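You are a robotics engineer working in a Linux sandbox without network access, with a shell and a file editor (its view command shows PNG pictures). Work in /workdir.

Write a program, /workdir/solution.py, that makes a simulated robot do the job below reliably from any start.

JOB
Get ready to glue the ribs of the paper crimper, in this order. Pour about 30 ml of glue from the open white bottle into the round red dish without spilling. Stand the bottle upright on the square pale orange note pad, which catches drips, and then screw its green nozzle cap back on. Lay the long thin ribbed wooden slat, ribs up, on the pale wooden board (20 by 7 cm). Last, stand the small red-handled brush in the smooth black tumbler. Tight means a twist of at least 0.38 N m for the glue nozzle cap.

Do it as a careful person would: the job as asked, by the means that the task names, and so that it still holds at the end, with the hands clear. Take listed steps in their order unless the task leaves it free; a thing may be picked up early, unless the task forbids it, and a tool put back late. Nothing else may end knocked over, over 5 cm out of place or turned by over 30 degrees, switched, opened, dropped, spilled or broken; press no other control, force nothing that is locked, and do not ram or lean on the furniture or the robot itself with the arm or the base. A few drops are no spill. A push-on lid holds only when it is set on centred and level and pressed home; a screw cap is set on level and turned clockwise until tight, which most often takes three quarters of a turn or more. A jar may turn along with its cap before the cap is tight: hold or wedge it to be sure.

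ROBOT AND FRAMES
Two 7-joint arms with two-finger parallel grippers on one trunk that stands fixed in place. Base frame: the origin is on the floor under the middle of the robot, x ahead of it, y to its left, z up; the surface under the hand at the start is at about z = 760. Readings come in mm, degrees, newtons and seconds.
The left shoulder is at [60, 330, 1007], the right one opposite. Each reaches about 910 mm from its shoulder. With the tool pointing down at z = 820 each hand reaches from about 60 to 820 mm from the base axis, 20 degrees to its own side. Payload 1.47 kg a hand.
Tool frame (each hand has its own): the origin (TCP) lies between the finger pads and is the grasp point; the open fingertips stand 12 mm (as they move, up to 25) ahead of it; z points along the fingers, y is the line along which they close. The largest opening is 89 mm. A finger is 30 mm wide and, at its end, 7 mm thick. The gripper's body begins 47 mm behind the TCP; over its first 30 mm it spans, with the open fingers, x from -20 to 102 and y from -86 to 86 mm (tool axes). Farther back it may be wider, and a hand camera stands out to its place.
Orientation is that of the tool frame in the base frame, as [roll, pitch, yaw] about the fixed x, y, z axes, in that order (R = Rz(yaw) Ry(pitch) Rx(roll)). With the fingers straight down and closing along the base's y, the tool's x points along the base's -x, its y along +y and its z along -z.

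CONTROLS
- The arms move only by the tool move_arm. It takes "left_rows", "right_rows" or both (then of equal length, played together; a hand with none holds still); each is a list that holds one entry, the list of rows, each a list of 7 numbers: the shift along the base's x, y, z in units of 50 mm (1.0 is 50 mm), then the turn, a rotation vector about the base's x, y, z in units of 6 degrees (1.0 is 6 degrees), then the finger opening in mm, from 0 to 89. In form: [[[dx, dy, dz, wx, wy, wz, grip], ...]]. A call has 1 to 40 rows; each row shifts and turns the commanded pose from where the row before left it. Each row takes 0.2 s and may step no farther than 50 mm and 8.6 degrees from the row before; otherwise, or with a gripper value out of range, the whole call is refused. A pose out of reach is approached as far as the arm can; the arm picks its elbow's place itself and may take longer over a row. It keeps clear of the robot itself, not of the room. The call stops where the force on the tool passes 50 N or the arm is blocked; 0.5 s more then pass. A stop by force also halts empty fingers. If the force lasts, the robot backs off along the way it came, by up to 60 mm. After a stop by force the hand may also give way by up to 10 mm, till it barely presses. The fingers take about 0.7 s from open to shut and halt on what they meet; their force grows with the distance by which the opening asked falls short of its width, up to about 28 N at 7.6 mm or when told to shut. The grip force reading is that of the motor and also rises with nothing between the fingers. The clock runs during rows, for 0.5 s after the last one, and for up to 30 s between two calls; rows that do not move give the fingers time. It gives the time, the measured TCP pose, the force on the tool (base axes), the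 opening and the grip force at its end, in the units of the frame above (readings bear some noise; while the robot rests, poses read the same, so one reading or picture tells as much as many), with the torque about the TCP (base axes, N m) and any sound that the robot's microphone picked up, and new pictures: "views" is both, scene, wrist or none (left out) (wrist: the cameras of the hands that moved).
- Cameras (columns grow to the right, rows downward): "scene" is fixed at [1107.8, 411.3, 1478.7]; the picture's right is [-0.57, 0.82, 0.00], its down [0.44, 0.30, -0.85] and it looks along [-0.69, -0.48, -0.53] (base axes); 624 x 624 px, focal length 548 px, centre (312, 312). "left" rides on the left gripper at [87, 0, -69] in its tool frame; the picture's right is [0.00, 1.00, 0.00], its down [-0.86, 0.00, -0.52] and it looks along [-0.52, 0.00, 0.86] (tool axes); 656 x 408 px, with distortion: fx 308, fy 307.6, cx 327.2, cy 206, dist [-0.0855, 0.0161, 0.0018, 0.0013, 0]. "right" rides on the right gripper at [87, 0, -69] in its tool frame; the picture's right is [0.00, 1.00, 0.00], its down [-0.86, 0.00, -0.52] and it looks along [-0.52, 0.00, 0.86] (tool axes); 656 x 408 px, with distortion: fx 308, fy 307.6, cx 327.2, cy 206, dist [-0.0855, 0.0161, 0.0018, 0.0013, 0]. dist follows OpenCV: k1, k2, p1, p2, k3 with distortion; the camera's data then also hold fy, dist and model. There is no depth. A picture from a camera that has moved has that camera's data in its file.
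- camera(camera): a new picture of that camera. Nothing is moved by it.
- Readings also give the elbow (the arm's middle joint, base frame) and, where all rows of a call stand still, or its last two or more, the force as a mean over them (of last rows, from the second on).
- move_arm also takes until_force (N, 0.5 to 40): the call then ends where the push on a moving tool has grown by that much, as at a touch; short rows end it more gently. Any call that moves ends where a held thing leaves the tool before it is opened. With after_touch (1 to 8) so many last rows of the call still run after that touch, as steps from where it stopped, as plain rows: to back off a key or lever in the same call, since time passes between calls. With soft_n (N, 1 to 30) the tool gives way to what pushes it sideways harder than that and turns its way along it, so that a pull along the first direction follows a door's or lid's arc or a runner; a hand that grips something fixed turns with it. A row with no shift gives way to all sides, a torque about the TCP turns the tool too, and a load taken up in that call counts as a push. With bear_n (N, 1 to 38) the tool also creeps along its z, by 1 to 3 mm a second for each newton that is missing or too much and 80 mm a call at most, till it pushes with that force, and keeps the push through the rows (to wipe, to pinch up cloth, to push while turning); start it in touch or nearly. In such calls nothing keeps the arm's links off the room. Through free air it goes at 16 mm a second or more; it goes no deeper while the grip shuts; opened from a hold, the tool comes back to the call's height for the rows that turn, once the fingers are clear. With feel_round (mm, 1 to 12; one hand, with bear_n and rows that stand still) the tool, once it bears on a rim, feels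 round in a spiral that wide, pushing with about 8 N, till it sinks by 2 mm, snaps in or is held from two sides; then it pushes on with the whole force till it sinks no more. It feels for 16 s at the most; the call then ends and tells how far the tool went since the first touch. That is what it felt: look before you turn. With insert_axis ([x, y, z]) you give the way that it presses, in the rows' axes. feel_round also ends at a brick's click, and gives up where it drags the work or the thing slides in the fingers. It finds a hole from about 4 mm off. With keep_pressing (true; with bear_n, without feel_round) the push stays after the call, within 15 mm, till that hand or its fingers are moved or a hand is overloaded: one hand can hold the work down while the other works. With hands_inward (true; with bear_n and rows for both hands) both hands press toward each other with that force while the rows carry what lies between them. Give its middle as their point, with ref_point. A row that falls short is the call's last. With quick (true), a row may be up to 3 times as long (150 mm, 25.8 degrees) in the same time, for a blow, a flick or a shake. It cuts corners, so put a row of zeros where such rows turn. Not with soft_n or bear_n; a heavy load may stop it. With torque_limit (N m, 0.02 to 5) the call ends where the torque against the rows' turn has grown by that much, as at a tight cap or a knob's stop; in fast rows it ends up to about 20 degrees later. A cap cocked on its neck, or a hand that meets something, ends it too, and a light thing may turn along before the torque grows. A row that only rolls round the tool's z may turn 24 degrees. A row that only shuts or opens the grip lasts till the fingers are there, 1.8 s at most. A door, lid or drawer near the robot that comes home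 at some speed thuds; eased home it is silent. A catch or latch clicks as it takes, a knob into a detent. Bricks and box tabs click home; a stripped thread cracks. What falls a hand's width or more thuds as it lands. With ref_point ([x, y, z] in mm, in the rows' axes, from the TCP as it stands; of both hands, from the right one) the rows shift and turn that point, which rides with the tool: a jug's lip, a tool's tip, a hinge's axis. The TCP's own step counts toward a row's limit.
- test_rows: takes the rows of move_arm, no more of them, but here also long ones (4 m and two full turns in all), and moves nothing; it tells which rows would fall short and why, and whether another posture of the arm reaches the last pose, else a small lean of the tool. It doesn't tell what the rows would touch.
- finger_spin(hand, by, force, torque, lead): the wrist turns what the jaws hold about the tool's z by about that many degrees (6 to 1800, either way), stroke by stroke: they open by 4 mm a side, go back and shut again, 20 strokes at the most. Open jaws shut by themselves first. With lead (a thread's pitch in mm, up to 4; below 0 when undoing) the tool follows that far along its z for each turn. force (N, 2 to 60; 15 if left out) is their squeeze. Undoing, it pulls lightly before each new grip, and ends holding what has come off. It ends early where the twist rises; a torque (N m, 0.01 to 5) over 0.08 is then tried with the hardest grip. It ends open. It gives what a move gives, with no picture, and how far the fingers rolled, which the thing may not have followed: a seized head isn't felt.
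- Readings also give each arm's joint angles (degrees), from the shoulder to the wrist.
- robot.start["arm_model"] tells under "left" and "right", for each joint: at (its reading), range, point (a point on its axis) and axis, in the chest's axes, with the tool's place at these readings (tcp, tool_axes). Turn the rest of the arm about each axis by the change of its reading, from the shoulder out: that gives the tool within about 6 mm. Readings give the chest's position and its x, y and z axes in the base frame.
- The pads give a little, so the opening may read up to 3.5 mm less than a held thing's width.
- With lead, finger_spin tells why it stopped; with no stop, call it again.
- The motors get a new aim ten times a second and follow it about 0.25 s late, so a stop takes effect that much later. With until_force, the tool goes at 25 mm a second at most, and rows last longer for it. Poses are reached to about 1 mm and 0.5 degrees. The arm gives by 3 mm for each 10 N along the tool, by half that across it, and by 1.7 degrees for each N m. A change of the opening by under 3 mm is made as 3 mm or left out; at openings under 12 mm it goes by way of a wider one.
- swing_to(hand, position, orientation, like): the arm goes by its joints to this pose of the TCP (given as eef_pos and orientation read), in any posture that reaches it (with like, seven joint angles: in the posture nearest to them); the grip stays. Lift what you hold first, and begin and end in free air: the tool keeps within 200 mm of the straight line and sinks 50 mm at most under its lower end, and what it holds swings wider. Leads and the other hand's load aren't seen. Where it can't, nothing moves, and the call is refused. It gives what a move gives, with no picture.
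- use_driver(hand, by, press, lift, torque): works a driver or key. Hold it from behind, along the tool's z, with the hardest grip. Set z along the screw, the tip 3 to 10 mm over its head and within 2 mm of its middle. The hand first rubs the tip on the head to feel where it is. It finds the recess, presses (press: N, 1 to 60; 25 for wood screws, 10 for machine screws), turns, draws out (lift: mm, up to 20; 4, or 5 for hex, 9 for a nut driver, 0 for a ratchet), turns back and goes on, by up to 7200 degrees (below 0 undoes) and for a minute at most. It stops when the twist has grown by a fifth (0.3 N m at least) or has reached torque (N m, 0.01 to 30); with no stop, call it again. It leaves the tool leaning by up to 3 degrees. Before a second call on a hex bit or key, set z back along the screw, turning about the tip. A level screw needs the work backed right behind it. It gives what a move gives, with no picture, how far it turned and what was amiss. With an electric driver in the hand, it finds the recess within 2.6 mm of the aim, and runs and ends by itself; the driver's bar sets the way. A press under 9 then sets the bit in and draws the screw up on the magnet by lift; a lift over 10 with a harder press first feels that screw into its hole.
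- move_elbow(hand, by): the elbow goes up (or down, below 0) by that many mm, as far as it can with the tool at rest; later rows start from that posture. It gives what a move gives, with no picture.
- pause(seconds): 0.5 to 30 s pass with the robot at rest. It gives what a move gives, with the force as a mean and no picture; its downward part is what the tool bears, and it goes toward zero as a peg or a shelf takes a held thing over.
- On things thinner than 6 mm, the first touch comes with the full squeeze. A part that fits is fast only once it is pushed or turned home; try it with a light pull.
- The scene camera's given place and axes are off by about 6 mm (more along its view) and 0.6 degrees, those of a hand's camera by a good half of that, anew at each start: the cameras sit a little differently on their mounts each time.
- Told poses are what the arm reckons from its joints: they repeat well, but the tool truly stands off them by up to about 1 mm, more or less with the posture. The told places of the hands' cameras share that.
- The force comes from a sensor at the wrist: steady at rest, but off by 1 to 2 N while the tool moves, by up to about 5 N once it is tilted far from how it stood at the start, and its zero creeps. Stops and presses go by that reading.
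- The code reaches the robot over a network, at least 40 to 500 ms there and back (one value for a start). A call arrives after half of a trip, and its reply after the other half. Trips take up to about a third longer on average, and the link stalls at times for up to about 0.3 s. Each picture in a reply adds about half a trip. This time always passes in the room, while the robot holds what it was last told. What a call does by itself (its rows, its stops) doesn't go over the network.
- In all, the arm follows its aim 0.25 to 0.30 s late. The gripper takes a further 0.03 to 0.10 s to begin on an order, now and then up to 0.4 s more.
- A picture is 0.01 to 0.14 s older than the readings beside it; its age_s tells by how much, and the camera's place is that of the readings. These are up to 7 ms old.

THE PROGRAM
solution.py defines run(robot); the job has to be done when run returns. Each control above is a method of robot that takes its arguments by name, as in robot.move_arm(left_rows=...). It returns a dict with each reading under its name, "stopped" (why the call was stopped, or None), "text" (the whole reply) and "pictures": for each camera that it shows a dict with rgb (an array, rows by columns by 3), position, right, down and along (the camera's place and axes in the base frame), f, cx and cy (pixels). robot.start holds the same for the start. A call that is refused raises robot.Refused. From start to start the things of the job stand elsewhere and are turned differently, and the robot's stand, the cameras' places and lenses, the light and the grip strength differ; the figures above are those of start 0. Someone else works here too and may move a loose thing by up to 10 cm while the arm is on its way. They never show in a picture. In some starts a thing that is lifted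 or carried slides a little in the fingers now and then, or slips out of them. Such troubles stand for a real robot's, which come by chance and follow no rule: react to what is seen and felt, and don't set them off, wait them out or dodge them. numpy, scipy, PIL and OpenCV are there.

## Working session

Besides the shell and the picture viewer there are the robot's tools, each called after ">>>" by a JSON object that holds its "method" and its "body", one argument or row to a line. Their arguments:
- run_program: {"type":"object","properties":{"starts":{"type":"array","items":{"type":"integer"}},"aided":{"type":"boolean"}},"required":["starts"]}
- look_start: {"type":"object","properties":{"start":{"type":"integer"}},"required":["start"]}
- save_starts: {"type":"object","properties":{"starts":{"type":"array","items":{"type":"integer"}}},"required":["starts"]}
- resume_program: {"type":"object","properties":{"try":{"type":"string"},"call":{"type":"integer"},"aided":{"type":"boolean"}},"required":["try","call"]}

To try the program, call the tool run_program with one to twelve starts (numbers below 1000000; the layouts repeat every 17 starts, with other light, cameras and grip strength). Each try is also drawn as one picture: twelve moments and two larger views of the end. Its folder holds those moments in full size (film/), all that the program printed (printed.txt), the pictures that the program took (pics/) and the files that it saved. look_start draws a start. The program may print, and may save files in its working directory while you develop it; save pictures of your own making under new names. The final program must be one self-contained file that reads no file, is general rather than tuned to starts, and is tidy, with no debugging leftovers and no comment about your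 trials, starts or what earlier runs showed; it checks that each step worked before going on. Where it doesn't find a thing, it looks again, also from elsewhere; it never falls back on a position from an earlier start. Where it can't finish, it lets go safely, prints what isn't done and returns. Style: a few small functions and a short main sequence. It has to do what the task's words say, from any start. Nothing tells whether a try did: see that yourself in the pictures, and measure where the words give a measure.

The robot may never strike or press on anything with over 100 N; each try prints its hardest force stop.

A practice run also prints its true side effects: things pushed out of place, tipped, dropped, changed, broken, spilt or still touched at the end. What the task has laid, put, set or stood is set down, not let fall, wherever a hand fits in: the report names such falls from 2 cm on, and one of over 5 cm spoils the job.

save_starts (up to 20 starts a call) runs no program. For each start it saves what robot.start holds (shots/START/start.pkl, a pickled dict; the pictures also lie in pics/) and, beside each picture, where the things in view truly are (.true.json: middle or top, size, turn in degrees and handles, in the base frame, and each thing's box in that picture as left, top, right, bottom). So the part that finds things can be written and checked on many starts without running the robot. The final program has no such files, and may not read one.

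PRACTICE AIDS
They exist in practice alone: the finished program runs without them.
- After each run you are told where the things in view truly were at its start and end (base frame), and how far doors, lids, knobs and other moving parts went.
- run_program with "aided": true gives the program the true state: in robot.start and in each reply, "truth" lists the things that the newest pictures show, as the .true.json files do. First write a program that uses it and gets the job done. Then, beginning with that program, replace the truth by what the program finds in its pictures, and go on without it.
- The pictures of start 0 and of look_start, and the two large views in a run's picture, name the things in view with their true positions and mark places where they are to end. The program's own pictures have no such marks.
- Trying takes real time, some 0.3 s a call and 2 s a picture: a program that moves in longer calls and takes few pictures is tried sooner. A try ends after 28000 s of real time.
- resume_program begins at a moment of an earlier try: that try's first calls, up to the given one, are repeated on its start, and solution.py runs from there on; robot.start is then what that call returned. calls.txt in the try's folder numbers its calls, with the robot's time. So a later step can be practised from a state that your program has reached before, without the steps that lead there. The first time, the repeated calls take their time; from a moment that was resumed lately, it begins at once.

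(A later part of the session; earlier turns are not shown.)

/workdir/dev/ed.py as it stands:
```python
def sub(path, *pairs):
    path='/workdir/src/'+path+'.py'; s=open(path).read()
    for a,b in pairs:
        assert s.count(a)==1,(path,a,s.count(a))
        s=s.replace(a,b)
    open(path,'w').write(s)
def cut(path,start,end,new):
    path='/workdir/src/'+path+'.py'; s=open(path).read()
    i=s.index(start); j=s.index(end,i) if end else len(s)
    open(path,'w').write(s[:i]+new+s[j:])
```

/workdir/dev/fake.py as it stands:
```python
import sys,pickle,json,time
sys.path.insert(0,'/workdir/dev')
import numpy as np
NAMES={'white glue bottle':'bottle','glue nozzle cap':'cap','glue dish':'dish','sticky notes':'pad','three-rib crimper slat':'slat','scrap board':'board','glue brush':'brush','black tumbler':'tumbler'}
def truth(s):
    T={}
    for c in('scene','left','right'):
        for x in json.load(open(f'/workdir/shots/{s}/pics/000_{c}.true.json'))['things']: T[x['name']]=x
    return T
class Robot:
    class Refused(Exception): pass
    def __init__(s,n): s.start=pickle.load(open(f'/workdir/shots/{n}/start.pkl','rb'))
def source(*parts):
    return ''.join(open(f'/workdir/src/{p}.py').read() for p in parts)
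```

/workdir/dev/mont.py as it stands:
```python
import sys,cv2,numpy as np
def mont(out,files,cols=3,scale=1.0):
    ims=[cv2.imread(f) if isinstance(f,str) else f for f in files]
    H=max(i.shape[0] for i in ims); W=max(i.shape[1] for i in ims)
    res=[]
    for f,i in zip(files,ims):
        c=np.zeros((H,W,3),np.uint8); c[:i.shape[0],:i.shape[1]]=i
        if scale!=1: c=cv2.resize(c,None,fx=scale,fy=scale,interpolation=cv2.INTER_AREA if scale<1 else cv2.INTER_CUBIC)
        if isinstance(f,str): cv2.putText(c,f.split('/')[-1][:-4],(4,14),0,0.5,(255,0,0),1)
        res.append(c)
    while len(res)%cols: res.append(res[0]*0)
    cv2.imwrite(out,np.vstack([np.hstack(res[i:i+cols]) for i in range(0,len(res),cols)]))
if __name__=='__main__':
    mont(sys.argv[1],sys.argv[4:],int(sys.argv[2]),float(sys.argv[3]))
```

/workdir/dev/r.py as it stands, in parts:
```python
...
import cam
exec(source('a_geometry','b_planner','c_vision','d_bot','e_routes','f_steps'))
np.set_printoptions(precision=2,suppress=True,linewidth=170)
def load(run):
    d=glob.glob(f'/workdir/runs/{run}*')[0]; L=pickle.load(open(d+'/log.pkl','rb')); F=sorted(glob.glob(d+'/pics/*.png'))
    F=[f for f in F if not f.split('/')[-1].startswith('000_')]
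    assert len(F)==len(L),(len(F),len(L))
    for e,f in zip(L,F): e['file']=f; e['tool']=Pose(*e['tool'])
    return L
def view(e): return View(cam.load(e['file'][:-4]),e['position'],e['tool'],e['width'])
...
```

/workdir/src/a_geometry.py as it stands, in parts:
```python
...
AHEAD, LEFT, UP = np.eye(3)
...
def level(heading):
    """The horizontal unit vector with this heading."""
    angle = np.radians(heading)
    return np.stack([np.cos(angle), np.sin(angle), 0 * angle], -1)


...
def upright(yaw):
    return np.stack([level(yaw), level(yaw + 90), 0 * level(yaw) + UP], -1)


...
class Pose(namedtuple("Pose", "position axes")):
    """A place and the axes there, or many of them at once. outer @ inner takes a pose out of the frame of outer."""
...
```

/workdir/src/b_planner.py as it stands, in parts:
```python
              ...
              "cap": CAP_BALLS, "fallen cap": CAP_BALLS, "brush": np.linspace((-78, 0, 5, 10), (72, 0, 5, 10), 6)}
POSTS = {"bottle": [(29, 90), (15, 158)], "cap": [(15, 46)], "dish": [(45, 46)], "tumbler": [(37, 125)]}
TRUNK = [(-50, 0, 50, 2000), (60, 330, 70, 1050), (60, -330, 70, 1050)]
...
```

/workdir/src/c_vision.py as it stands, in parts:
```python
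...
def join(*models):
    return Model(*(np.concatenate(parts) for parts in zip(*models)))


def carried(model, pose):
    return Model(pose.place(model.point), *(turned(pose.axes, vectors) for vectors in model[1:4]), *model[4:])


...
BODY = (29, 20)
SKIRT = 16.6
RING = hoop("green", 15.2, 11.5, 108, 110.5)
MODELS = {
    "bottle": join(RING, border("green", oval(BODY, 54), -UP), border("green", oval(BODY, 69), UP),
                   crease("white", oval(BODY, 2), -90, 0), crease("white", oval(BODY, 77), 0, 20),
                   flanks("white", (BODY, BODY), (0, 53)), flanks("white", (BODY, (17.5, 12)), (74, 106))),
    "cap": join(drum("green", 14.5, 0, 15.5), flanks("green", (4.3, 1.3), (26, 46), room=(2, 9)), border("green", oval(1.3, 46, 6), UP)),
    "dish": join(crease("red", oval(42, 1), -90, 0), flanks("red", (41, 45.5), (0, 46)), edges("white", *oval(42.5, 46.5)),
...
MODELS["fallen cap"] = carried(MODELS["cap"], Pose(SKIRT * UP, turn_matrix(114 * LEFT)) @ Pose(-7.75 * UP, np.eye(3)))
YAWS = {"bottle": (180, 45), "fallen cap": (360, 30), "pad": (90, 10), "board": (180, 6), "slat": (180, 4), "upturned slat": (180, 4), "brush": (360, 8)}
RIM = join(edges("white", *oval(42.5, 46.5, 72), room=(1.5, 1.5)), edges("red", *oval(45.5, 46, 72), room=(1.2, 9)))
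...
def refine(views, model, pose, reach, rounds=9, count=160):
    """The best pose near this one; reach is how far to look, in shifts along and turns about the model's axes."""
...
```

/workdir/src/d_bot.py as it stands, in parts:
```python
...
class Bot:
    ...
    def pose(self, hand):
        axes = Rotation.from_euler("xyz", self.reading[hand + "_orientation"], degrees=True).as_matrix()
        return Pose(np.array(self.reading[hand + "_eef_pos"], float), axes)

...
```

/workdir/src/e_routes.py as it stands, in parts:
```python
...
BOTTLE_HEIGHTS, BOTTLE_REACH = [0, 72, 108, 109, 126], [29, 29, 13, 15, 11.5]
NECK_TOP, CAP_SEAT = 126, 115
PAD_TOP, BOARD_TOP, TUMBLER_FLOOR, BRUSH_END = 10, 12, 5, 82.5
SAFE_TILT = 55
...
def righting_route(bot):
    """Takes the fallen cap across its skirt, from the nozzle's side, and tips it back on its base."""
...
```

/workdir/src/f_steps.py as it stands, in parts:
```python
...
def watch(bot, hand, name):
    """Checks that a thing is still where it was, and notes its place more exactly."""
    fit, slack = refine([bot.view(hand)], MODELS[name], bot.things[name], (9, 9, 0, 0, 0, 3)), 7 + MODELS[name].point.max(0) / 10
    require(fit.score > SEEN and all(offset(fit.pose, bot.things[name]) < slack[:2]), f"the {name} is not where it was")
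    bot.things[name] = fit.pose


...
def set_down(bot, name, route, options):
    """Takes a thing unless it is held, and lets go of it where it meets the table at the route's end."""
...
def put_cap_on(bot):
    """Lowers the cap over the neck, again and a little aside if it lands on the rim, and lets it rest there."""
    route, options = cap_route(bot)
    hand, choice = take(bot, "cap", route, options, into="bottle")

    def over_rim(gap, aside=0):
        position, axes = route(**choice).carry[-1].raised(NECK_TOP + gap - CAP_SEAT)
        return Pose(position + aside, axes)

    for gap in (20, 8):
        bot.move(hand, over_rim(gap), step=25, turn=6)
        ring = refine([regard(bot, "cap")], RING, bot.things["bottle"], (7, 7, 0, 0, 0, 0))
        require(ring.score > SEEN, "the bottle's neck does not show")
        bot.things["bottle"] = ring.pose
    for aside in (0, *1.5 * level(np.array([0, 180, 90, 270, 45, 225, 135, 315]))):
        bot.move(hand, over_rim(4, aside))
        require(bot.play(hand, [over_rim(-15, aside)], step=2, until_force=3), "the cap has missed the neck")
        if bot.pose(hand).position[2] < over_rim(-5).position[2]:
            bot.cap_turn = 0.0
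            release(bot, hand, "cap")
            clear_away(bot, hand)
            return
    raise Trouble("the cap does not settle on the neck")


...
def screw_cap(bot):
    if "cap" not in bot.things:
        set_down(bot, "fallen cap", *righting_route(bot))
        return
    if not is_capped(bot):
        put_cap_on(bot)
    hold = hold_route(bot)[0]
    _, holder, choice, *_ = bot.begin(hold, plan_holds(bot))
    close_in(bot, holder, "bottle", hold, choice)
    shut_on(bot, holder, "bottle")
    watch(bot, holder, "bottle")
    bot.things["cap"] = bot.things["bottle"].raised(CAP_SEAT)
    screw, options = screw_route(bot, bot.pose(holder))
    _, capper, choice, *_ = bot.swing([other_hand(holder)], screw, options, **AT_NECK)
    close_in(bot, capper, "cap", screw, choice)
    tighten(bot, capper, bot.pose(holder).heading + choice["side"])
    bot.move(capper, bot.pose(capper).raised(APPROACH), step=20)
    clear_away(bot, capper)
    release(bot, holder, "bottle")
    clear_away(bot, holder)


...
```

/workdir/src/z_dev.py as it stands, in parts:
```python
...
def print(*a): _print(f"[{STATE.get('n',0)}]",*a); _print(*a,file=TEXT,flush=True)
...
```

>>> {"method": "run_program", "body": {
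  "starts": [208,212,215,216],
  "aided": true
}}

```text
start 208: the program ran to its end; ended at 464 s after 238 calls; force stops 0; side effects: none; picture: runs/033_start208/film.png
truly, at the start (base frame, mm): white glue bottle middle [524.0, 4.0, 823.0], turned -23.0 degrees; glue dish middle [346.0, 260.0, 783.0], turned -112.0 degrees; sticky notes middle [348.0, 133.0, 765.0], turned -125.0 degrees; three-rib crimper slat middle [641.0, -245.0, 762.0], turned -90.0 degrees; scrap board middle [508.0, -302.0, 766.0], turned 61.0 degrees; glue brush middle [323.0, -260.0, 765.0], turned 93.0 degrees; black tumbler middle [731.0, 127.0, 823.0], turned -14.0 degrees; glue nozzle cap middle [410.0, -50.0, 783.0], turned 90.0 degrees; stapler arm middle [535.0, 272.0, 801.0], turned to -0.0 degrees (shut 0.0, open 9.0)
truly, at the end (base frame, mm): white glue bottle middle [349.0, 136.0, 833.0], turned 23.0 degrees; glue dish middle [346.0, 260.0, 783.0], turned -112.0 degrees; sticky notes middle [348.0, 134.0, 765.0], turned -125.0 degrees; three-rib crimper slat middle [641.0, -245.0, 762.0], turned -90.0 degrees; scrap board middle [508.0, -302.0, 766.0], turned 61.0 degrees; glue brush middle [323.0, -260.0, 765.0], turned 93.0 degrees; black tumbler middle [731.0, 127.0, 823.0], turned -14.0 degrees; glue stick cap middle [430.0, 480.0, 842.0], turned 90.0 degrees; glue stick middle [430.0, 480.0, 804.0], turned 90.0 degrees; bone folder middle [340.0, 530.0, 763.0], turned 90.0 degrees; finished prop bag middle [500.0, -600.0, 783.0]; yardstick middle [270.0, 650.0, 761.0], turned 90.0 degrees; spring clamp arm middle [382.0, 699.0, 773.0], turned to -0.0 degrees (shut 0.0, open 36.0); spring clamp middle [413.0, 695.0, 773.0], turned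 90.0 degrees; glue nozzle cap middle [349.0, 136.0, 907.0], turned -121.0 degrees; stapler arm middle [535.0, 272.0, 801.0], turned to -0.0 degrees (shut 0.0, open 9.0)
truly, parts that move: stapler arm turns from 0 (shut) to 9 (open) degrees: -0 at the start, -0 to -0 on the way, -0 at the end; binder clip handle turns from 0 (shut) to 42 (open) degrees: -0 at the start, -0 to -0 on the way, -0 at the end; binder clip handle turns from 0 (shut) to 42 (open) degrees: -0 at the start, -0 to -0 on the way, -0 at the end; left glasses arm turns from 0 (shut) to 72 (open) degrees: 0 at the start, 0 to 0 on the way, 0 at the end; spring clamp arm turns from 0 (shut) to 36 (open) degrees: -0 at the start, -0 to -0 on the way, -0 at the end; binder clip handle turns from 0 (shut) to 42 (open) degrees: -0 at the start, -0 to -0 on the way, -0 at the end
[74] Beginning again: test drop.
[238] Done, with about 2 ml of glue in the dish.

start 212: the program ran to its end; ended at 367 s after 186 calls; force stops 0; side effects: none; picture: runs/033_start212/film.png
truly, at the start (base frame, mm): white glue bottle middle [603.0, -241.0, 823.0], turned -153.0 degrees; glue dish middle [463.0, 152.0, 783.0], turned -92.0 degrees; sticky notes middle [306.0, 88.0, 765.0], turned 94.0 degrees; three-rib crimper slat middle [678.0, -273.0, 762.0], turned -91.0 degrees; scrap board middle [559.0, -381.0, 766.0], turned 130.0 degrees; glue brush middle [332.0, -168.0, 765.0], turned 67.0 degrees; black tumbler middle [720.0, 56.0, 823.0], turned -123.0 degrees; glue nozzle cap middle [460.0, -100.0, 783.0], turned 90.0 degrees
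truly, at the end (base frame, mm): white glue bottle middle [305.0, 89.0, 833.0], turned -121.0 degrees; glue dish middle [463.0, 152.0, 783.0], turned -92.0 degrees; sticky notes middle [306.0, 89.0, 765.0], turned 94.0 degrees; three-rib crimper slat middle [678.0, -273.0, 762.0], turned -91.0 degrees; scrap board middle [559.0, -381.0, 766.0], turned 130.0 degrees; glue brush middle [332.0, -105.0, 765.0], turned 66.0 degrees; black tumbler middle [720.0, 56.0, 823.0], turned -123.0 degrees; glue stick cap middle [480.0, 430.0, 842.0], turned 90.0 degrees; glue stick middle [480.0, 430.0, 804.0], turned 90.0 degrees; bone folder middle [390.0, 480.0, 763.0], turned 90.0 degrees; yardstick middle [320.0, 600.0, 761.0], turned 90.0 degrees; spring clamp arm middle [432.0, 649.0, 773.0], turned to -0.0 degrees (shut 0.0, open 36.0); spring clamp middle [463.0, 645.0, 773.0], turned 90.0 degrees; finished prop bag middle [550.0, -650.0, 783.0]
truly, parts that move: stapler arm turns from 0 (shut) to 9 (open) degrees: -0 at the start, -0 to -0 on the way, -0 at the end; binder clip handle turns from 0 (shut) to 42 (open) degrees: -0 at the start, -0 to -0 on the way, -0 at the end; binder clip handle turns from 0 (shut) to 42 (open) degrees: -0 at the start, -0 to -0 on the way, -0 at the end; left glasses arm turns from 0 (shut) to 72 (open) degrees: 0 at the start, 0 to 0 on the way, 0 at the end; spring clamp arm turns from 0 (shut) to 36 (open) degrees: -0 at the start, -0 to -0 on the way, -0 at the end; binder clip handle turns from 0 (shut) to 42 (open) degrees: -0 at the start, -0 to -0 on the way, -0 at the end
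[74] Beginning again: test drop.
[186] Done, with about 2 ml of glue in the dish.

start 215: the program ran to its end; ended at 385 s after 184 calls; force stops 0; side effects: none; picture: runs/033_start215/film.png
truly, at the start (base frame, mm): white glue bottle middle [756.0, -6.0, 823.0], turned 85.0 degrees; glue dish middle [428.0, 214.0, 783.0], turned -169.0 degrees; sticky notes middle [407.0, -134.0, 765.0], turned -56.0 degrees; three-rib crimper slat middle [672.0, -131.0, 762.0], turned -99.0 degrees; scrap board middle [546.0, -136.0, 766.0], turned 105.0 degrees; glue brush middle [423.0, -313.0, 765.0], turned 164.0 degrees; black tumbler middle [775.0, 176.0, 823.0], turned 111.0 degrees; glue nozzle cap middle [460.0, -50.0, 783.0], turned 90.0 degrees; stapler arm middle [585.0, 272.0, 801.0], turned to -0.0 degrees (shut 0.0, open 9.0); stapler middle [585.0, 270.0, 776.0], turned 98.0 degrees
truly, at the end (base frame, mm): white glue bottle middle [409.0, -133.0, 833.0], turned 81.0 degrees; glue dish middle [428.0, 214.0, 783.0], turned -169.0 degrees; sticky notes middle [407.0, -134.0, 765.0], turned -56.0 degrees; three-rib crimper slat middle [672.0, -131.0, 762.0], turned -99.0 degrees; scrap board middle [546.0, -136.0, 766.0], turned 105.0 degrees; glue brush middle [423.0, -313.0, 765.0], turned 164.0 degrees; black tumbler middle [775.0, 176.0, 823.0], turned 111.0 degrees; glue stick cap middle [480.0, 480.0, 842.0], turned 90.0 degrees; glue stick middle [480.0, 480.0, 804.0], turned 90.0 degrees; bone folder middle [390.0, 530.0, 763.0], turned 90.0 degrees; yardstick middle [320.0, 650.0, 761.0], turned 90.0 degrees; spring clamp arm middle [432.0, 699.0, 773.0], turned to -0.0 degrees (shut 0.0, open 36.0); finished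 prop bag middle [550.0, -600.0, 783.0]; spring clamp middle [463.0, 695.0, 773.0], turned 90.0 degrees
truly, parts that move: stapler arm turns from 0 (shut) to 9 (open) degrees: -0 at the start, -0 to -0 on the way, -0 at the end; binder clip handle turns from 0 (shut) to 42 (open) degrees: -0 at the start, -0 to -0 on the way, -0 at the end; binder clip handle turns from 0 (shut) to 42 (open) degrees: -0 at the start, -0 to -0 on the way, -0 at the end; spring clamp arm turns from 0 (shut) to 36 (open) degrees: -0 at the start, -0 to -0 on the way, -0 at the end; binder clip handle turns from 0 (shut) to 42 (open) degrees: -0 at the start, -0 to -0 on the way, -0 at the end
[74] Beginning again: test drop.
[100] Beginning again: no way was found that is in reach and clear.
[124] Beginning again: no way was found that is in reach and clear.
[148] Beginning again: no way was found that is in reach and clear.
[172] Beginning again: no way was found that is in reach and clear.
[184] Not done: screw the cap on tight

start 216: the program ran to its end; ended at 441 s after 224 calls; force stops 0; side effects: none; picture: runs/033_start216/film.png
truly, at the start (base frame, mm): white glue bottle middle [522.0, -167.0, 823.0], turned -150.0 degrees; glue dish middle [411.0, 86.0, 783.0], turned 173.0 degrees; sticky notes middle [265.0, 144.0, 765.0], turned -94.0 degrees; three-rib crimper slat middle [634.0, -108.0, 762.0], turned -88.0 degrees; scrap board middle [542.0, -325.0, 766.0], turned -77.0 degrees; glue brush middle [334.0, -158.0, 765.0], turned -79.0 degrees; black tumbler middle [566.0, 114.0, 823.0], turned -65.0 degrees; glue nozzle cap middle [410.0, -50.0, 783.0], turned 90.0 degrees; stapler arm middle [535.0, 272.0, 801.0], turned to -0.0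 degrees (shut 0.0, open 9.0)
truly, at the end (base frame, mm): white glue bottle middle [268.0, 143.0, 833.0], turned -92.0 degrees; glue dish middle [411.0, 86.0, 783.0], turned 173.0 degrees; sticky notes middle [265.0, 145.0, 765.0], turned -94.0 degrees; three-rib crimper slat middle [634.0, -108.0, 762.0], turned -88.0 degrees; scrap board middle [542.0, -325.0, 766.0], turned -77.0 degrees; glue brush middle [332.0, -159.0, 765.0], turned -75.0 degrees; black tumbler middle [566.0, 114.0, 823.0], turned -65.0 degrees; glue stick cap middle [430.0, 480.0, 842.0], turned 90.0 degrees; glue stick middle [430.0, 480.0, 804.0], turned 90.0 degrees; bone folder middle [340.0, 530.0, 763.0], turned 90.0 degrees; finished prop bag middle [500.0, -600.0, 783.0]; yardstick middle [270.0, 650.0, 761.0], turned 90.0 degrees; spring clamp arm middle [382.0, 699.0, 773.0], turned to -0.0 degrees (shut 0.0, open 36.0); spring clamp middle [413.0, 695.0, 773.0], turned 90.0 degrees; glue nozzle cap middle [268.0, 143.0, 907.0], turned 101.0 degrees; stapler arm middle [535.0, 272.0, 801.0], turned to -0.0 degrees (shut 0.0, open 9.0)
truly, parts that move: stapler arm turns from 0 (shut) to 9 (open) degrees: -0 at the start, -0 to -0 on the way, -0 at the end; binder clip handle turns from 0 (shut) to 42 (open) degrees: -0 at the start, -0 to -0 on the way, -0 at the end; binder clip handle turns from 0 (shut) to 42 (open) degrees: -0 at the start, -0 to -0 on the way, -0 at the end; binder clip handle turns from 0 (shut) to 42 (open) degrees: -0 at the start, -0 to -0 on the way, -0 at the end; spring clamp arm turns from 0 (shut) to 36 (open) degrees: -0 at the start, -0 to -0 on the way, -0 at the end
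[74] Beginning again: test drop.
[224] Done, with about 2 ml of glue in the dish.
```

```bash
cd /workdir/runs; for s in 208 216; do echo == $s; sed -n '/test drop/,$p' 033_start$s/log.txt | grep -v "find \(pad\|board\|dish\|tumbler\|slat\|brush\|bottle\)\|plan_holds\|survey" | cut -c1-190 | sed 's/screw_cap.//' | head -44; done; echo == 215;  sed -n '/test drop/,$p' 033_start215/log.txt | grep "cap" | head -5 | cut -c1-190; echo == 212; sed -n '/test drop/,$p' 033_start212/log.txt | grep "find.*cap\|put_cap_on/play" | cut -c1-190
```

```text
== 208
Beginning again: test drop.
[100 t= 199.0] find cap score 0.60/156 [389.0, -148.0, 760.0] 0.0 err [0.6, -13.8, 12.0] yaw -0 tilt 0/113
[100 t= 199.0] find cap score 0.35/116 [347.0, 133.0, 885.0] 0.0 err [-40.7, 267.4, 137.0] yaw -0 tilt 0/113
[100 t= 199.0] find fallen cap score 0.66/166 [390.0, -149.0, 760.0] -266.0 err [1.8, -14.6, 0.0] yaw -112 tilt 0/113
[100 t= 199.0] find fallen cap score 0.66/166 [390.0, -149.0, 760.0] -266.0 err [1.8, -14.6, 0.0] yaw -112 tilt 0/113
[100 t= 199.0] set_down/take/swing plan 9.8 right {'side': 0, 'lean': 40, 'turn': 0} [60.0, 10.0, -7.0, 100.0, -24.0, 100.0, -39.0]
[102 t= 231.3] set_down/take/close_in/watch fallen cap score 0.36/28 moved [2.4, 0.7, 0.0] [0.0, 0.0, -1.0] err [0.9, -12.3, 0.0] yaw -112 tilt 0/113
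[104 t= 233.5] set_down/take/close_in/watch fallen cap score 0.54/35 moved [-1.9, -0.7, 0.0] [0.0, 0.0, 1.0] err [1.8, -14.1, 0.0] yaw -112 tilt 0/113
[106 t= 235.2] set_down/take/close_in/watch fallen cap score 0.55/35 moved [-1.8, 0.2, 0.0] [0.0, 0.0, 0.0] err [1.7, -15.9, 0.0] yaw -111 tilt 0/113
[108 t= 236.7] set_down/take/close_in/watch fallen cap score 0.53/35 moved [-0.9, 0.5, 0.0] [0.0, 0.0, -0.0] err [1.2, -16.9, 0.0] yaw -112 tilt 0/113
[111 t= 242.4] set_down/take/close_in/touch_down/play right [387.8, -140.6, 787.5] [-179.9, 40.1, 94.6] F [-0.1, -0.5, 0.8] T [0.07, 0.01, 0.04] w 45.9 the force on the tool change
[112 t= 243.8] set_down/take/shut_on/jaws right [388.0, -140.0, 788.9] [-180.0, 40.1, 94.5] F [-0.8, -0.9, 4.0] T [0.06, 0.07, 0.03] w 29.1 
[116 t= 253.2] set_down/touch_down/play right [389.6, -163.3, 786.8] [-179.9, -55.1, 94.7] F [0.0, -0.4, 0.5] T [-0.03, -0.01, 0.02] w 29.1 the force on the tool changed by
[139 t= 284.3] find cap score 0.76/152 [389.0, -164.0, 760.0] 0.0 err [0.6, -1.3, 0.0] yaw -0 tilt 0/0
[139 t= 284.3] find cap score 0.39/100 [348.0, 133.0, 885.0] 0.0 err [-39.6, 295.8, 125.0] yaw -0 tilt 0/0
[139 t= 284.3] find fallen cap score 0.61/157 [389.0, -162.0, 760.0] -148.0 err [1.0, 0.8, -12.0] yaw 71 tilt 0/0
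[139 t= 284.3] put_cap_on/put_cap_on/take/swing plan 0.1 right {'heading': 10, 'yaw': 0} [34.0, -21.0, -7.0, 131.0, -3.0, 70.0, 19.0]
[141 t= 315.8] put_cap_on/put_cap_on/take/close_in/watch cap score 0.49/33 moved [-0.8, 2.2, 0.0] [0.0, 0.0, 0.0] err [-0.1, 0.9, 0.0] yaw 0 tilt 0/0
[143 t= 318.1] put_cap_on/put_cap_on/take/close_in/watch cap score 0.53/34 moved [-0.1, -1.2, 0.0] [0.0, 0.0, -0.0] err [-0.2, -0.3, 0.0] yaw -0 tilt 0/0
[145 t= 319.6] put_cap_on/put_cap_on/take/close_in/watch cap score 0.52/34 moved [-0.3, 0.0, 0.0] [0.0, 0.0, 0.0] err [-0.5, -0.2, 0.0] yaw 0 tilt 0/0
[147 t= 321.1] put_cap_on/put_cap_on/take/close_in/watch cap score 0.54/35 moved [0.2, 0.3, 0.0] [0.0, 0.0, -0.0] err [-0.2, 0.1, 0.0] yaw 0 tilt 0/0
[149 t= 323.8] put_cap_on/put_cap_on/take/shut_on/jaws right [387.3, -163.4, 786.3] [179.9, -0.2, 10.3] F [0.2, -0.3, 0.3] T [0.04, 0.03, 0.01] w 29.1 
[152 t= 329.5] put_cap_on/put_cap_on/regard cap score 0.47/35 moved [-1.8, -0.7, -0.1] [0.0, 0.0, 0.0] err [-2.1, -0.4, -0.5] yaw 0 tilt 0/1
[152 t= 329.5] put_cap_on/put_cap_on/regard cap score 0.47/35 moved [-1.7, -0.7, -0.3] [0.0, -1.0, -0.0] err [-2.5, -0.5, -0.7] yaw 0 tilt 1/1
[152 t= 329.5] put_cap_on/put_cap_on bottle score 0.49/48 moved [-0.2, 1.2, 0.0] [0.0, 0.0, 0.0] err [-0.5, 0.8, 0.0] yaw -0 tilt 0/0
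[154 t= 331.2] put_cap_on/put_cap_on/regard cap score 0.42/35 moved [-0.2, 0.0, -0.5] [0.0, 0.0, 0.0] err [-2.8, -1.3, -1.6] yaw -0 tilt 0/0
[154 t= 331.2] put_cap_on/put_cap_on/regard cap score 0.42/35 moved [-0.4, -0.0, -1.0] [-0.0, -0.0, -0.0] err [-3.1, -1.3, -2.0] yaw -0 tilt 0/0
[154 t= 331.2] put_cap_on/put_cap_on bottle score 0.47/48 moved [0.2, -0.2, 0.0] [0.0, 0.0, 0.0] err [-0.3, 0.6, 0.0] yaw -0 tilt 0/0
[156 t= 334.2] put_cap_on/put_cap_on/play right [349.9, 136.7, 921.7] [-179.8, -0.1, 9.7] F [0.3, -0.4, 0.8] T [0.07, 0.03, 0.01] w 29.1 the force on the tool changed by
[158 t= 336.9] put_cap_on/put_cap_on/play right [350.8, 136.3, 921.7] [179.7, 0.0, 10.2] F [0.1, -0.2, 0.7] T [0.02, 0.04, 0.01] w 29.1 the force on the tool changed by
[160 t= 339.6] put_cap_on/put_cap_on/play right [348.7, 136.8, 921.7] [-179.8, 0.0, 10.2] F [-0.1, -0.4, 0.7] T [0.05, -0.01, 0.02] w 29.1 the force on the tool changed by
[162 t= 342.3] put_cap_on/put_cap_on/play right [349.6, 138.2, 921.6] [179.7, 0.0, 9.7] F [-0.1, -0.4, 0.7] T [0.06, -0.01, 0.01] w 29.1 the force on the tool changed by
[164 t= 344.9] put_cap_on/put_cap_on/play right [350.1, 134.6, 921.7] [-179.8, 0.0, 10.2] F [0.0, -0.2, 0.8] T [0.02, 0.02, 0.02] w 29.1 the force on the tool changed by
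[166 t= 347.7] put_cap_on/put_cap_on/play right [350.9, 137.6, 921.7] [179.9, 0.0, 9.7] F [-0.1, -0.2, 0.8] T [0.03, 0.0, 0.01] w 29.1 the force on the tool changed by
[168 t= 351.5] put_cap_on/put_cap_on/play right [348.4, 135.7, 912.3] [180.0, -0.1, 10.2] F [0.0, -0.3, 0.7] T [0.05, 0.02, 0.01] w 29.1 the force on the tool changed by
[175 t= 367.5] close_in/watch bottle score 0.26/86 moved [1.2, -0.8, 0.0] [0.0, 0.0, 0.0] err [1.1, -0.7, 0.0] yaw -0 tilt 0/0
[177 t= 369.8] close_in/watch bottle score 0.63/71 moved [-0.7, -0.4, 0.0] [0.0, 0.0, -1.0] err [0.6, -1.3, 0.0] yaw -1 tilt 0/0
[179 t= 371.5] close_in/watch bottle score 0.62/69 moved [-0.4, 0.3, 0.0] [0.0, 0.0, 1.0] err [0.2, -1.2, 0.0] yaw -0 tilt 0/0
[181 t= 372.9] close_in/watch bottle score 0.57/69 moved [-0.3, 0.3, 0.0] [0.0, 0.0, -1.0] err [-0.2, -1.0, 0.0] yaw -1 tilt 0/0
[183 t= 376.5] shut_on/jaws left [340.2, 127.8, 821.6] [-179.3, -74.9, 42.2] F [1.8, -0.1, 1.1] T [-0.11, 0.2, 0.18] w 42.0 
[184 t= 376.5] watch bottle score 0.42/49 moved [-0.9, -0.5, 0.0] [0.0, 0.0, 1.0] err [-1.9, -1.9, 0.0] yaw -1 tilt 0/0
[184 t= 376.5] swing plan 1.3 right {'side': 0} [24.0, 17.0, 41.0, 93.0, -11.0, 75.0, -22.0]
[186 t= 380.3] close_in/watch cap score 0.44/34 moved [0.5, -2.9, 0.0] [0.0, 0.0, -0.0] err [-0.3, -4.3, -1.0] yaw -0 tilt 0/0
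[188 t= 382.2] close_in/watch cap score 0.45/34 moved [0.5, 1.5, 0.0] [0.0, 0.0, 0.0] err [-0.5, -2.8, -1.0] yaw 0 tilt 0/0
== 216
Beginning again: test drop.
[100 t= 198.1] find cap score 0.59/185 [416.0, -83.0, 760.0] 0.0 err [10.0, 1.3, 12.0] yaw 0 tilt 0/114
[100 t= 198.1] find cap score 0.32/66 [270.0, 137.0, 885.0] 0.0 err [-136.4, 221.4, 137.0] yaw 0 tilt 0/114
[100 t= 198.1] find fallen cap score 0.68/198 [420.0, -83.0, 760.0] -164.0 err [14.3, 1.5, -0.0] yaw -53 tilt 0/114
[100 t= 198.1] find fallen cap score 0.68/197 [420.0, -83.0, 760.0] -164.0 err [14.5, 1.4, 0.0] yaw -53 tilt 0/114
[100 t= 198.1] set_down/take/swing plan 9.8 left {'side': 180, 'lean': 60, 'turn': 0} [90.0, 10.0, -8.0, 112.0, -60.0, 79.0, 121.0]
[102 t= 231.1] set_down/take/close_in/watch fallen cap score 0.40/35 moved [-1.0, -0.9, 0.0] [0.0, 0.0, 1.0] err [15.2, 2.5, 0.0] yaw -53 tilt 0/114
[104 t= 233.4] set_down/take/close_in/watch fallen cap score 0.40/35 moved [-0.6, -0.5, 0.0] [0.0, 0.0, -1.0] err [15.6, 3.1, 0.0] yaw -54 tilt 0/114
[106 t= 234.8] set_down/take/close_in/watch fallen cap score 0.43/35 moved [0.6, -0.3, 0.0] [0.0, 0.0, 2.0] err [15.0, 3.3, 0.0] yaw -52 tilt 0/114
[108 t= 236.3] set_down/take/close_in/watch fallen cap score 0.44/33 moved [1.0, 0.1, 0.0] [0.0, 0.0, 0.0] err [14.1, 2.9, 0.0] yaw -52 tilt 0/114
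[111 t= 242.2] set_down/take/close_in/touch_down/play left [407.7, -85.7, 784.8] [179.6, -59.9, 17.1] F [-0.5, 0.1, 0.4] T [0.01, 0.0, -0.03] w 46.3 the force on the tool changed b
[112 t= 243.5] set_down/take/shut_on/jaws left [407.5, -85.8, 785.7] [179.7, -60.0, 17.1] F [-0.7, 0.2, 2.4] T [0.07, -0.06, -0.05] w 29.3 
[116 t= 252.8] set_down/touch_down/play left [428.3, -78.2, 789.2] [179.8, 34.9, 17.0] F [-0.2, 0.3, 0.1] T [-0.04, 0.04, 0.04] w 29.3 the force on the tool changed by
[139 t= 283.8] find cap score 0.78/176 [423.0, -81.0, 760.0] 0.0 err [0.5, -0.4, 0.0] yaw -0 tilt 0/0
[139 t= 283.8] find cap score 0.36/66 [269.0, 138.0, 885.0] 0.0 err [-154.0, 219.2, 125.0] yaw -0 tilt 0/0
[139 t= 283.8] find fallen cap score 0.61/187 [423.0, -79.0, 760.0] -91.0 err [0.3, 2.0, -12.0] yaw -85 tilt 0/0
[139 t= 283.8] put_cap_on/put_cap_on/take/swing plan 0.2 right {'heading': 50, 'yaw': 10} [62.0, -8.0, -26.0, 117.0, -4.0, 70.0, -13.0]
[141 t= 316.2] put_cap_on/put_cap_on/take/close_in/watch cap score 0.51/33 moved [-3.0, -1.4, 0.0] [0.0, 0.0, 0.0] err [-2.5, -1.8, 0.0] yaw 0 tilt 0/0
[143 t= 319.1] put_cap_on/put_cap_on/take/close_in/watch cap score 0.54/34 moved [0.7, 1.0, 0.0] [0.0, 0.0, 0.0] err [-1.8, -0.8, 0.0] yaw 0 tilt 0/0
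[145 t= 320.6] put_cap_on/put_cap_on/take/close_in/watch cap score 0.54/34 moved [0.4, -0.5, 0.0] [0.0, 0.0, -1.0] err [-1.4, -1.3, 0.0] yaw -0 tilt 0/0
[147 t= 322.1] put_cap_on/put_cap_on/take/close_in/watch cap score 0.56/35 moved [0.3, 0.5, 0.0] [0.0, 0.0, 1.0] err [-1.1, -0.8, 0.0] yaw 0 tilt 0/0
[149 t= 324.7] put_cap_on/put_cap_on/take/shut_on/jaws right [422.1, -81.3, 786.9] [-180.0, 0.1, 50.3] F [-0.1, -0.2, -0.6] T [0.03, -0.01, 0.01] w 29.3 
[152 t= 329.9] put_cap_on/put_cap_on/regard cap score 0.53/35 moved [-0.6, 0.4, 0.0] [0.0, 0.0, 0.0] err [-0.5, -0.2, 0.0] yaw -0 tilt 0/0
[152 t= 329.9] put_cap_on/put_cap_on/regard cap score 0.54/35 moved [-0.6, 0.9, 0.5] [0.0, 1.0, -0.0] err [-0.1, 0.3, 0.5] yaw -0 tilt 1/0
[152 t= 329.9] put_cap_on/put_cap_on bottle score 0.49/48 moved [-0.5, 0.6, 0.0] [0.0, 0.0, 0.0] err [-0.9, -1.2, 0.0] yaw -7 tilt 0/0
[154 t= 331.2] put_cap_on/put_cap_on/regard cap score 0.51/35 moved [-0.5, -0.5, -0.4] [0.0, 0.0, 0.0] err [0.2, -0.8, -0.2] yaw -0 tilt 0/0
[154 t= 331.2] put_cap_on/put_cap_on/regard cap score 0.53/35 moved [-0.4, 0.1, 0.1] [0.0, 1.0, 0.0] err [0.6, -0.0, 0.3] yaw -0 tilt 1/0
[154 t= 331.2] put_cap_on/put_cap_on bottle score 0.49/48 moved [1.0, -0.6, 0.0] [0.0, 0.0, 0.0] err [-0.1, -0.3, 0.0] yaw -7 tilt 0/0
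[156 t= 335.1] put_cap_on/put_cap_on/play right [268.6, 141.9, 912.9] [-179.9, 0.1, 60.2] F [-0.1, -0.4, -0.2] T [0.05, 0.0, 0.02] w 29.3 the force on the tool changed by
[163 t= 348.7] close_in/watch bottle score 0.30/85 moved [-0.6, 1.3, 0.0] [0.0, 0.0, 1.0] err [-1.5, -1.7, 0.0] yaw -6 tilt 0/0
[165 t= 351.0] close_in/watch bottle score 0.68/72 moved [-0.1, -1.4, 0.0] [0.0, 0.0, 0.0] err [-0.1, -1.9, 0.0] yaw -6 tilt 0/0
[167 t= 352.5] close_in/watch bottle score 0.63/69 moved [0.2, 0.6, 0.0] [0.0, 0.0, -2.0] err [-0.7, -1.7, 0.0] yaw -8 tilt 0/0
[169 t= 354.0] close_in/watch bottle score 0.59/67 moved [1.2, -0.1, 0.0] [0.0, 0.0, 3.0] err [-0.4, -0.6, 0.0] yaw -5 tilt 0/0
[171 t= 357.5] shut_on/jaws left [268.8, 151.7, 822.6] [-178.6, -75.1, -101.3] F [0.5, 0.9, -0.5] T [-0.09, 0.0, 0.01] w 39.2 
[172 t= 357.5] watch bottle score 0.39/45 moved [-0.2, 0.4, 0.0] [0.0, 0.0, 0.0] err [0.1, 0.3, 0.0] yaw -5 tilt 0/0
[172 t= 357.5] swing plan 1.0 right {'side': 180} [8.0, 16.0, 66.0, 100.0, -15.0, 74.0, -48.0]
[174 t= 362.3] close_in/watch cap score 0.54/34 moved [-1.1, -0.5, 0.0] [0.0, 0.0, 1.0] err [0.5, -1.8, -1.0] yaw -0 tilt 0/0
[176 t= 364.9] close_in/watch cap score 0.54/34 moved [0.2, 0.1, 0.0] [0.0, 0.0, 0.0] err [0.4, -1.7, -1.0] yaw -0 tilt 0/0
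[178 t= 366.3] close_in/watch cap score 0.50/34 moved [0.6, 0.0, 0.0] [0.0, 0.0, 0.0] err [0.5, -1.1, -1.0] yaw 0 tilt 0/0
[180 t= 367.6] close_in/watch cap score 0.47/34 moved [-1.8, -0.3, 0.0] [0.0, 0.0, 1.0] err [0.7, -2.9, -1.0] yaw -0 tilt 0/0
[183 t= 371.1] tighten/stroke/shut_on/jaws right [268.3, 140.0, 911.7] [179.9, 0.0, 124.6] F [0.7, 0.2, -0.3] T [0.02, 0.0, 0.03] w 29.3 
[184 t= 375.4] tighten/stroke/play right [266.8, 140.3, 910.2] [-179.7, 0.1, 35.2] F [-1.6, 0.9, 2.6] T [0.0, 0.02, 0.04] w 29.3 
[187 t= 380.9] tighten/stroke/shut_on/jaws right [268.2, 140.8, 911.6] [-179.8, 0.0, 124.8] F [0.5, 0.6, -0.4] T [0.02, -0.07, 0.02] w 29.3 
[188 t= 385.2] tighten/stroke/play right [267.4, 141.8, 910.5] [-179.8, 0.4, 35.1] F [-1.2, -1.6, 4.7] T [-0.06, 0.07, 0.05] w 29.3 
== 215
[100 t= 183.4] find cap score 0.50/175 [389.0, -82.0, 760.0] 0.0 err [-7.2, -9.9, 12.0] yaw -0 tilt 0/114
[100 t= 183.4] find cap score 0.09/104 [356.0, -83.0, 885.0] 0.0 err [-40.4, -10.6, 137.0] yaw -0 tilt 0/114
[100 t= 183.4] find fallen cap score 0.53/182 [388.0, -82.0, 760.0] 52.0 err [-8.5, -10.2, 0.0] yaw -128 tilt 0/114
[100 t= 183.4] find fallen cap score 0.53/182 [387.0, -82.0, 760.0] 51.0 err [-8.5, -10.0, 0.0] yaw -129 tilt 0/114
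[124 t= 237.6] find cap score 0.58/178 [388.0, -83.0, 760.0] 0.0 err [-7.7, -11.1, 12.0] yaw -0 tilt 0/114
== 212
[100 t= 203.0] find cap score 0.75/133 [374.0, -187.0, 760.0] 0.0 err [-0.3, 1.9, 0.0] yaw 0 tilt 0/0
[100 t= 203.0] find cap score 0.43/62 [306.0, 90.0, 885.0] 0.0 err [-68.1, 279.2, 125.0] yaw 0 tilt 0/0
[100 t= 203.0] find fallen cap score 0.57/147 [374.0, -184.0, 760.0] -83.0 err [-0.4, 4.7, -12.0] yaw -157 tilt 0/0
[117 t= 254.2] screw_cap/put_cap_on/put_cap_on/play right [306.6, 89.0, 912.4] [-179.9, 0.0, 30.3] F [0.1, -0.1, 0.7] T [-0.02, 0.02, -0.01] w 29.4 the force on the tool changed by
[186 t= 366.9] find cap score 0.43/103 [483.0, 443.0, 760.0] 0.0 err [178.1, 354.1, -124.0] yaw -0 tilt 0/0
[186 t= 366.9] find cap score 0.69/62 [304.0, 89.0, 885.0] 0.0 err [-1.2, 0.4, 1.0] yaw -0 tilt 0/0
[186 t= 366.9] find fallen cap score 0.15/143 [311.0, 78.0, 760.0] -211.0 err [5.6, -11.3, -136.0] yaw -21 tilt 0/0
```

```bash
cd /workdir/dev && export OMP_NUM_THREADS=1 OPENBLAS_NUM_THREADS=1 && python - <<'EOF'
from ed import *
sub('b_planner',('"cap": [(15, 46)], "dish"','"cap": [(15, 46)], "fallen cap": [(20, 33)], "dish"'))
sub('e_routes',("NECK_TOP, CAP_SEAT = 126, 115\n",""))
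sub('c_vision',("SKIRT = 16.6\n","NECK_TOP, CAP_SEAT, SKIRT = 126, 115, 16.6\n"),
('''YAWS = {''','''CAPPED = join(MODELS["bottle"], carried(MODELS["cap"], Pose(CAP_SEAT * UP, np.eye(3))))
YAWS = {'''))
sub('f_steps',
('''    fit, slack = refine([bot.view(hand)], MODELS[name], bot.things[name], (9, 9, 0, 0, 0, 3)), 7 + MODELS[name].point.max(0) / 10
''','''    model = CAPPED if name == "bottle" and "cap" in bot.placed else MODELS[name]
    fit, slack = refine([bot.view(hand)], model, bot.things[name], (9, 9, 0, 0, 0, 3)), 7 + model.point.max(0) / 10
'''),
('''    for aside in (0, *1.5 * level(np.array([0, 180, 90, 270, 45, 225, 135, 315]))):
''','''    for aside in (0.7 * np.sqrt(count) * level(137.5 * count) for count in range(25)):
'''),
('''        set_down(bot, "fallen cap", *righting_route(bot))
''','''        set_down(bot, "fallen cap", *righting_route(bot))
        del bot.things["fallen cap"]
'''))
EOF
cat > c2.py <<'EOF'
from r import *
for run in sys.argv[1:]:
    L=load(run)
    for e in L:
        if e['tag'].startswith('screw_cap') and 'put_cap' not in e['tag'] and 'set_down' not in e['tag'] and e['fits'] and e['fits'][0][0] in('bottle','cap'):
            v=view(e); name,p0,p1,s,c=e['fits'][0]; t=np.array(e['truth']['bottle']['centre'][:2]); p0=Pose(*p0)
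            b=p0 if name=='bottle' else Pose(p0.position-CAP_SEAT*UP,upright(e['truth']['bottle']['yaw']))
            f=refine([v],CAPPED,b,(9,9,0,0,0,3))
            print(run,e['n'],name,f'{s:.2f}',(p1[0][:2]-t),f' capped {f.score:.2f}',f.pose.position[:2]-t)
EOF
python c2.py 033_start208 033_start212 033_start216; cd ../runs; grep -h "stroke/play" 033_start2{08,12}/log.txt | cut -c1-200 | sed 's/screw_cap.//'
```

```text
033_start208 175 bottle 0.26 [ 1.14 -0.66]  capped 0.36 [ 1.04 -0.48]
033_start208 177 bottle 0.63 [ 0.64 -1.33]  capped 0.63 [ 1.34 -0.73]
033_start208 179 bottle 0.62 [ 0.17 -1.22]  capped 0.61 [ 0.72 -0.55]
033_start208 181 bottle 0.57 [-0.24 -1.04]  capped 0.55 [ 0.3  -0.52]
033_start208 184 bottle 0.42 [-1.91 -1.88]  capped 0.34 [-1.73 -1.77]
033_start208 186 cap 0.44 [-0.31 -4.33]  capped 0.45 [-0.28 -0.11]
033_start208 188 cap 0.45 [-0.49 -2.78]  capped 0.38 [ 0.55 -2.43]
033_start208 190 cap 0.46 [-0.55  0.12]  capped 0.45 [-0.22  0.29]
033_start208 192 cap 0.46 [0.02 1.74]  capped 0.43 [-0.11  0.12]
033_start212 124 bottle 0.34 [-0.65  1.06]  capped 0.44 [-0.35  1.66]
033_start212 126 bottle 0.64 [0.07 0.52]  capped 0.67 [0.21 1.26]
033_start212 128 bottle 0.61 [0.9  0.51]  capped 0.63 [1.21 1.13]
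033_start212 130 bottle 0.56 [0.75 0.54]  capped 0.57 [0.98 1.14]
033_start212 133 bottle 0.35 [ 0.36 -0.72]  capped 0.43 [0.5  0.31]
033_start212 135 cap 0.48 [-1.39  0.25]  capped 0.46 [-1.11 -0.52]
033_start212 137 cap 0.45 [ 1.35 -3.16]  capped 0.41 [ 1.06 -1.66]
033_start212 139 cap 0.40 [ 0.71 -0.34]  capped 0.45 [-0.07  1.1 ]
033_start212 141 cap 0.47 [-1.04  2.16]  capped 0.41 [0.08 0.38]
033_start216 163 bottle 0.30 [-1.51 -1.66]  capped 0.41 [-1.46 -1.95]
033_start216 165 bottle 0.68 [-0.1  -1.91]  capped 0.62 [-0.05 -2.57]
033_start216 167 bottle 0.63 [-0.68 -1.7 ]  capped 0.56 [-0.7 -1.7]
033_start216 169 bottle 0.59 [-0.4  -0.57]  capped 0.51 [-0.41 -0.71]
033_start216 172 bottle 0.39 [0.14 0.29]  capped 0.37 [-0.41 -0.21]
033_start216 174 cap 0.54 [ 0.55 -1.85]  capped 0.39 [ 1.12 -2.96]
033_start216 176 cap 0.54 [ 0.44 -1.69]  capped 0.40 [ 1.02 -3.12]
033_start216 178 cap 0.50 [ 0.46 -1.13]  capped 0.39 [ 0.58 -2.66]
033_start216 180 cap 0.47 [ 0.67 -2.92]  capped 0.37 [ 0.3  -2.42]
[196 t= 393.9] tighten/stroke/play right [350.1, 136.3, 910.2] [179.9, 0.0, -1.9] F [0.5, -1.6, 4.0] T [0.02, -0.1, 0.03] w 29.1 
[201 t= 405.4] tighten/stroke/play right [351.2, 136.9, 910.5] [179.9, -0.3, -2.1] F [1.2, -3.0, 3.7] T [-0.04, -0.05, 0.05] w 29.7 
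[206 t= 417.1] tighten/stroke/play right [350.6, 136.7, 911.4] [179.8, -0.2, 7.5] F [0.0, -0.4, 0.6] T [0.0, -0.01, -0.07] w 29.1 the torque grew by the amount as
[210 t= 423.7] tighten/stroke/play right [349.3, 138.0, 911.5] [179.9, 0.0, 85.5] F [-0.3, -0.9, 1.4] T [0.02, 0.02, -0.12] w 29.1 the torque grew by the amount as
[145 t= 297.8] tighten/stroke/play right [306.9, 90.4, 909.8] [179.9, 0.1, 25.4] F [0.6, -1.7, 5.6] T [-0.07, 0.11, 0.02] w 29.4 
[149 t= 308.2] tighten/stroke/play right [305.9, 90.1, 907.8] [179.9, -0.5, 25.7] F [4.9, -0.1, 3.5] T [0.01, -0.17, 0.04] w 29.1 
[154 t= 320.1] tighten/stroke/play right [306.2, 90.2, 910.8] [-180.0, 0.0, 35.4] F [0.0, 0.0, 0.5] T [-0.03, 0.06, -0.14] w 29.4 the torque grew by the amount as
[158 t= 327.1] tighten/stroke/play right [304.7, 90.8, 912.1] [179.7, 0.2, 113.6] F [0.2, -0.1, 0.8] T [-0.05, 0.06, -0.17] w 29.1 the torque grew by the amount as
```

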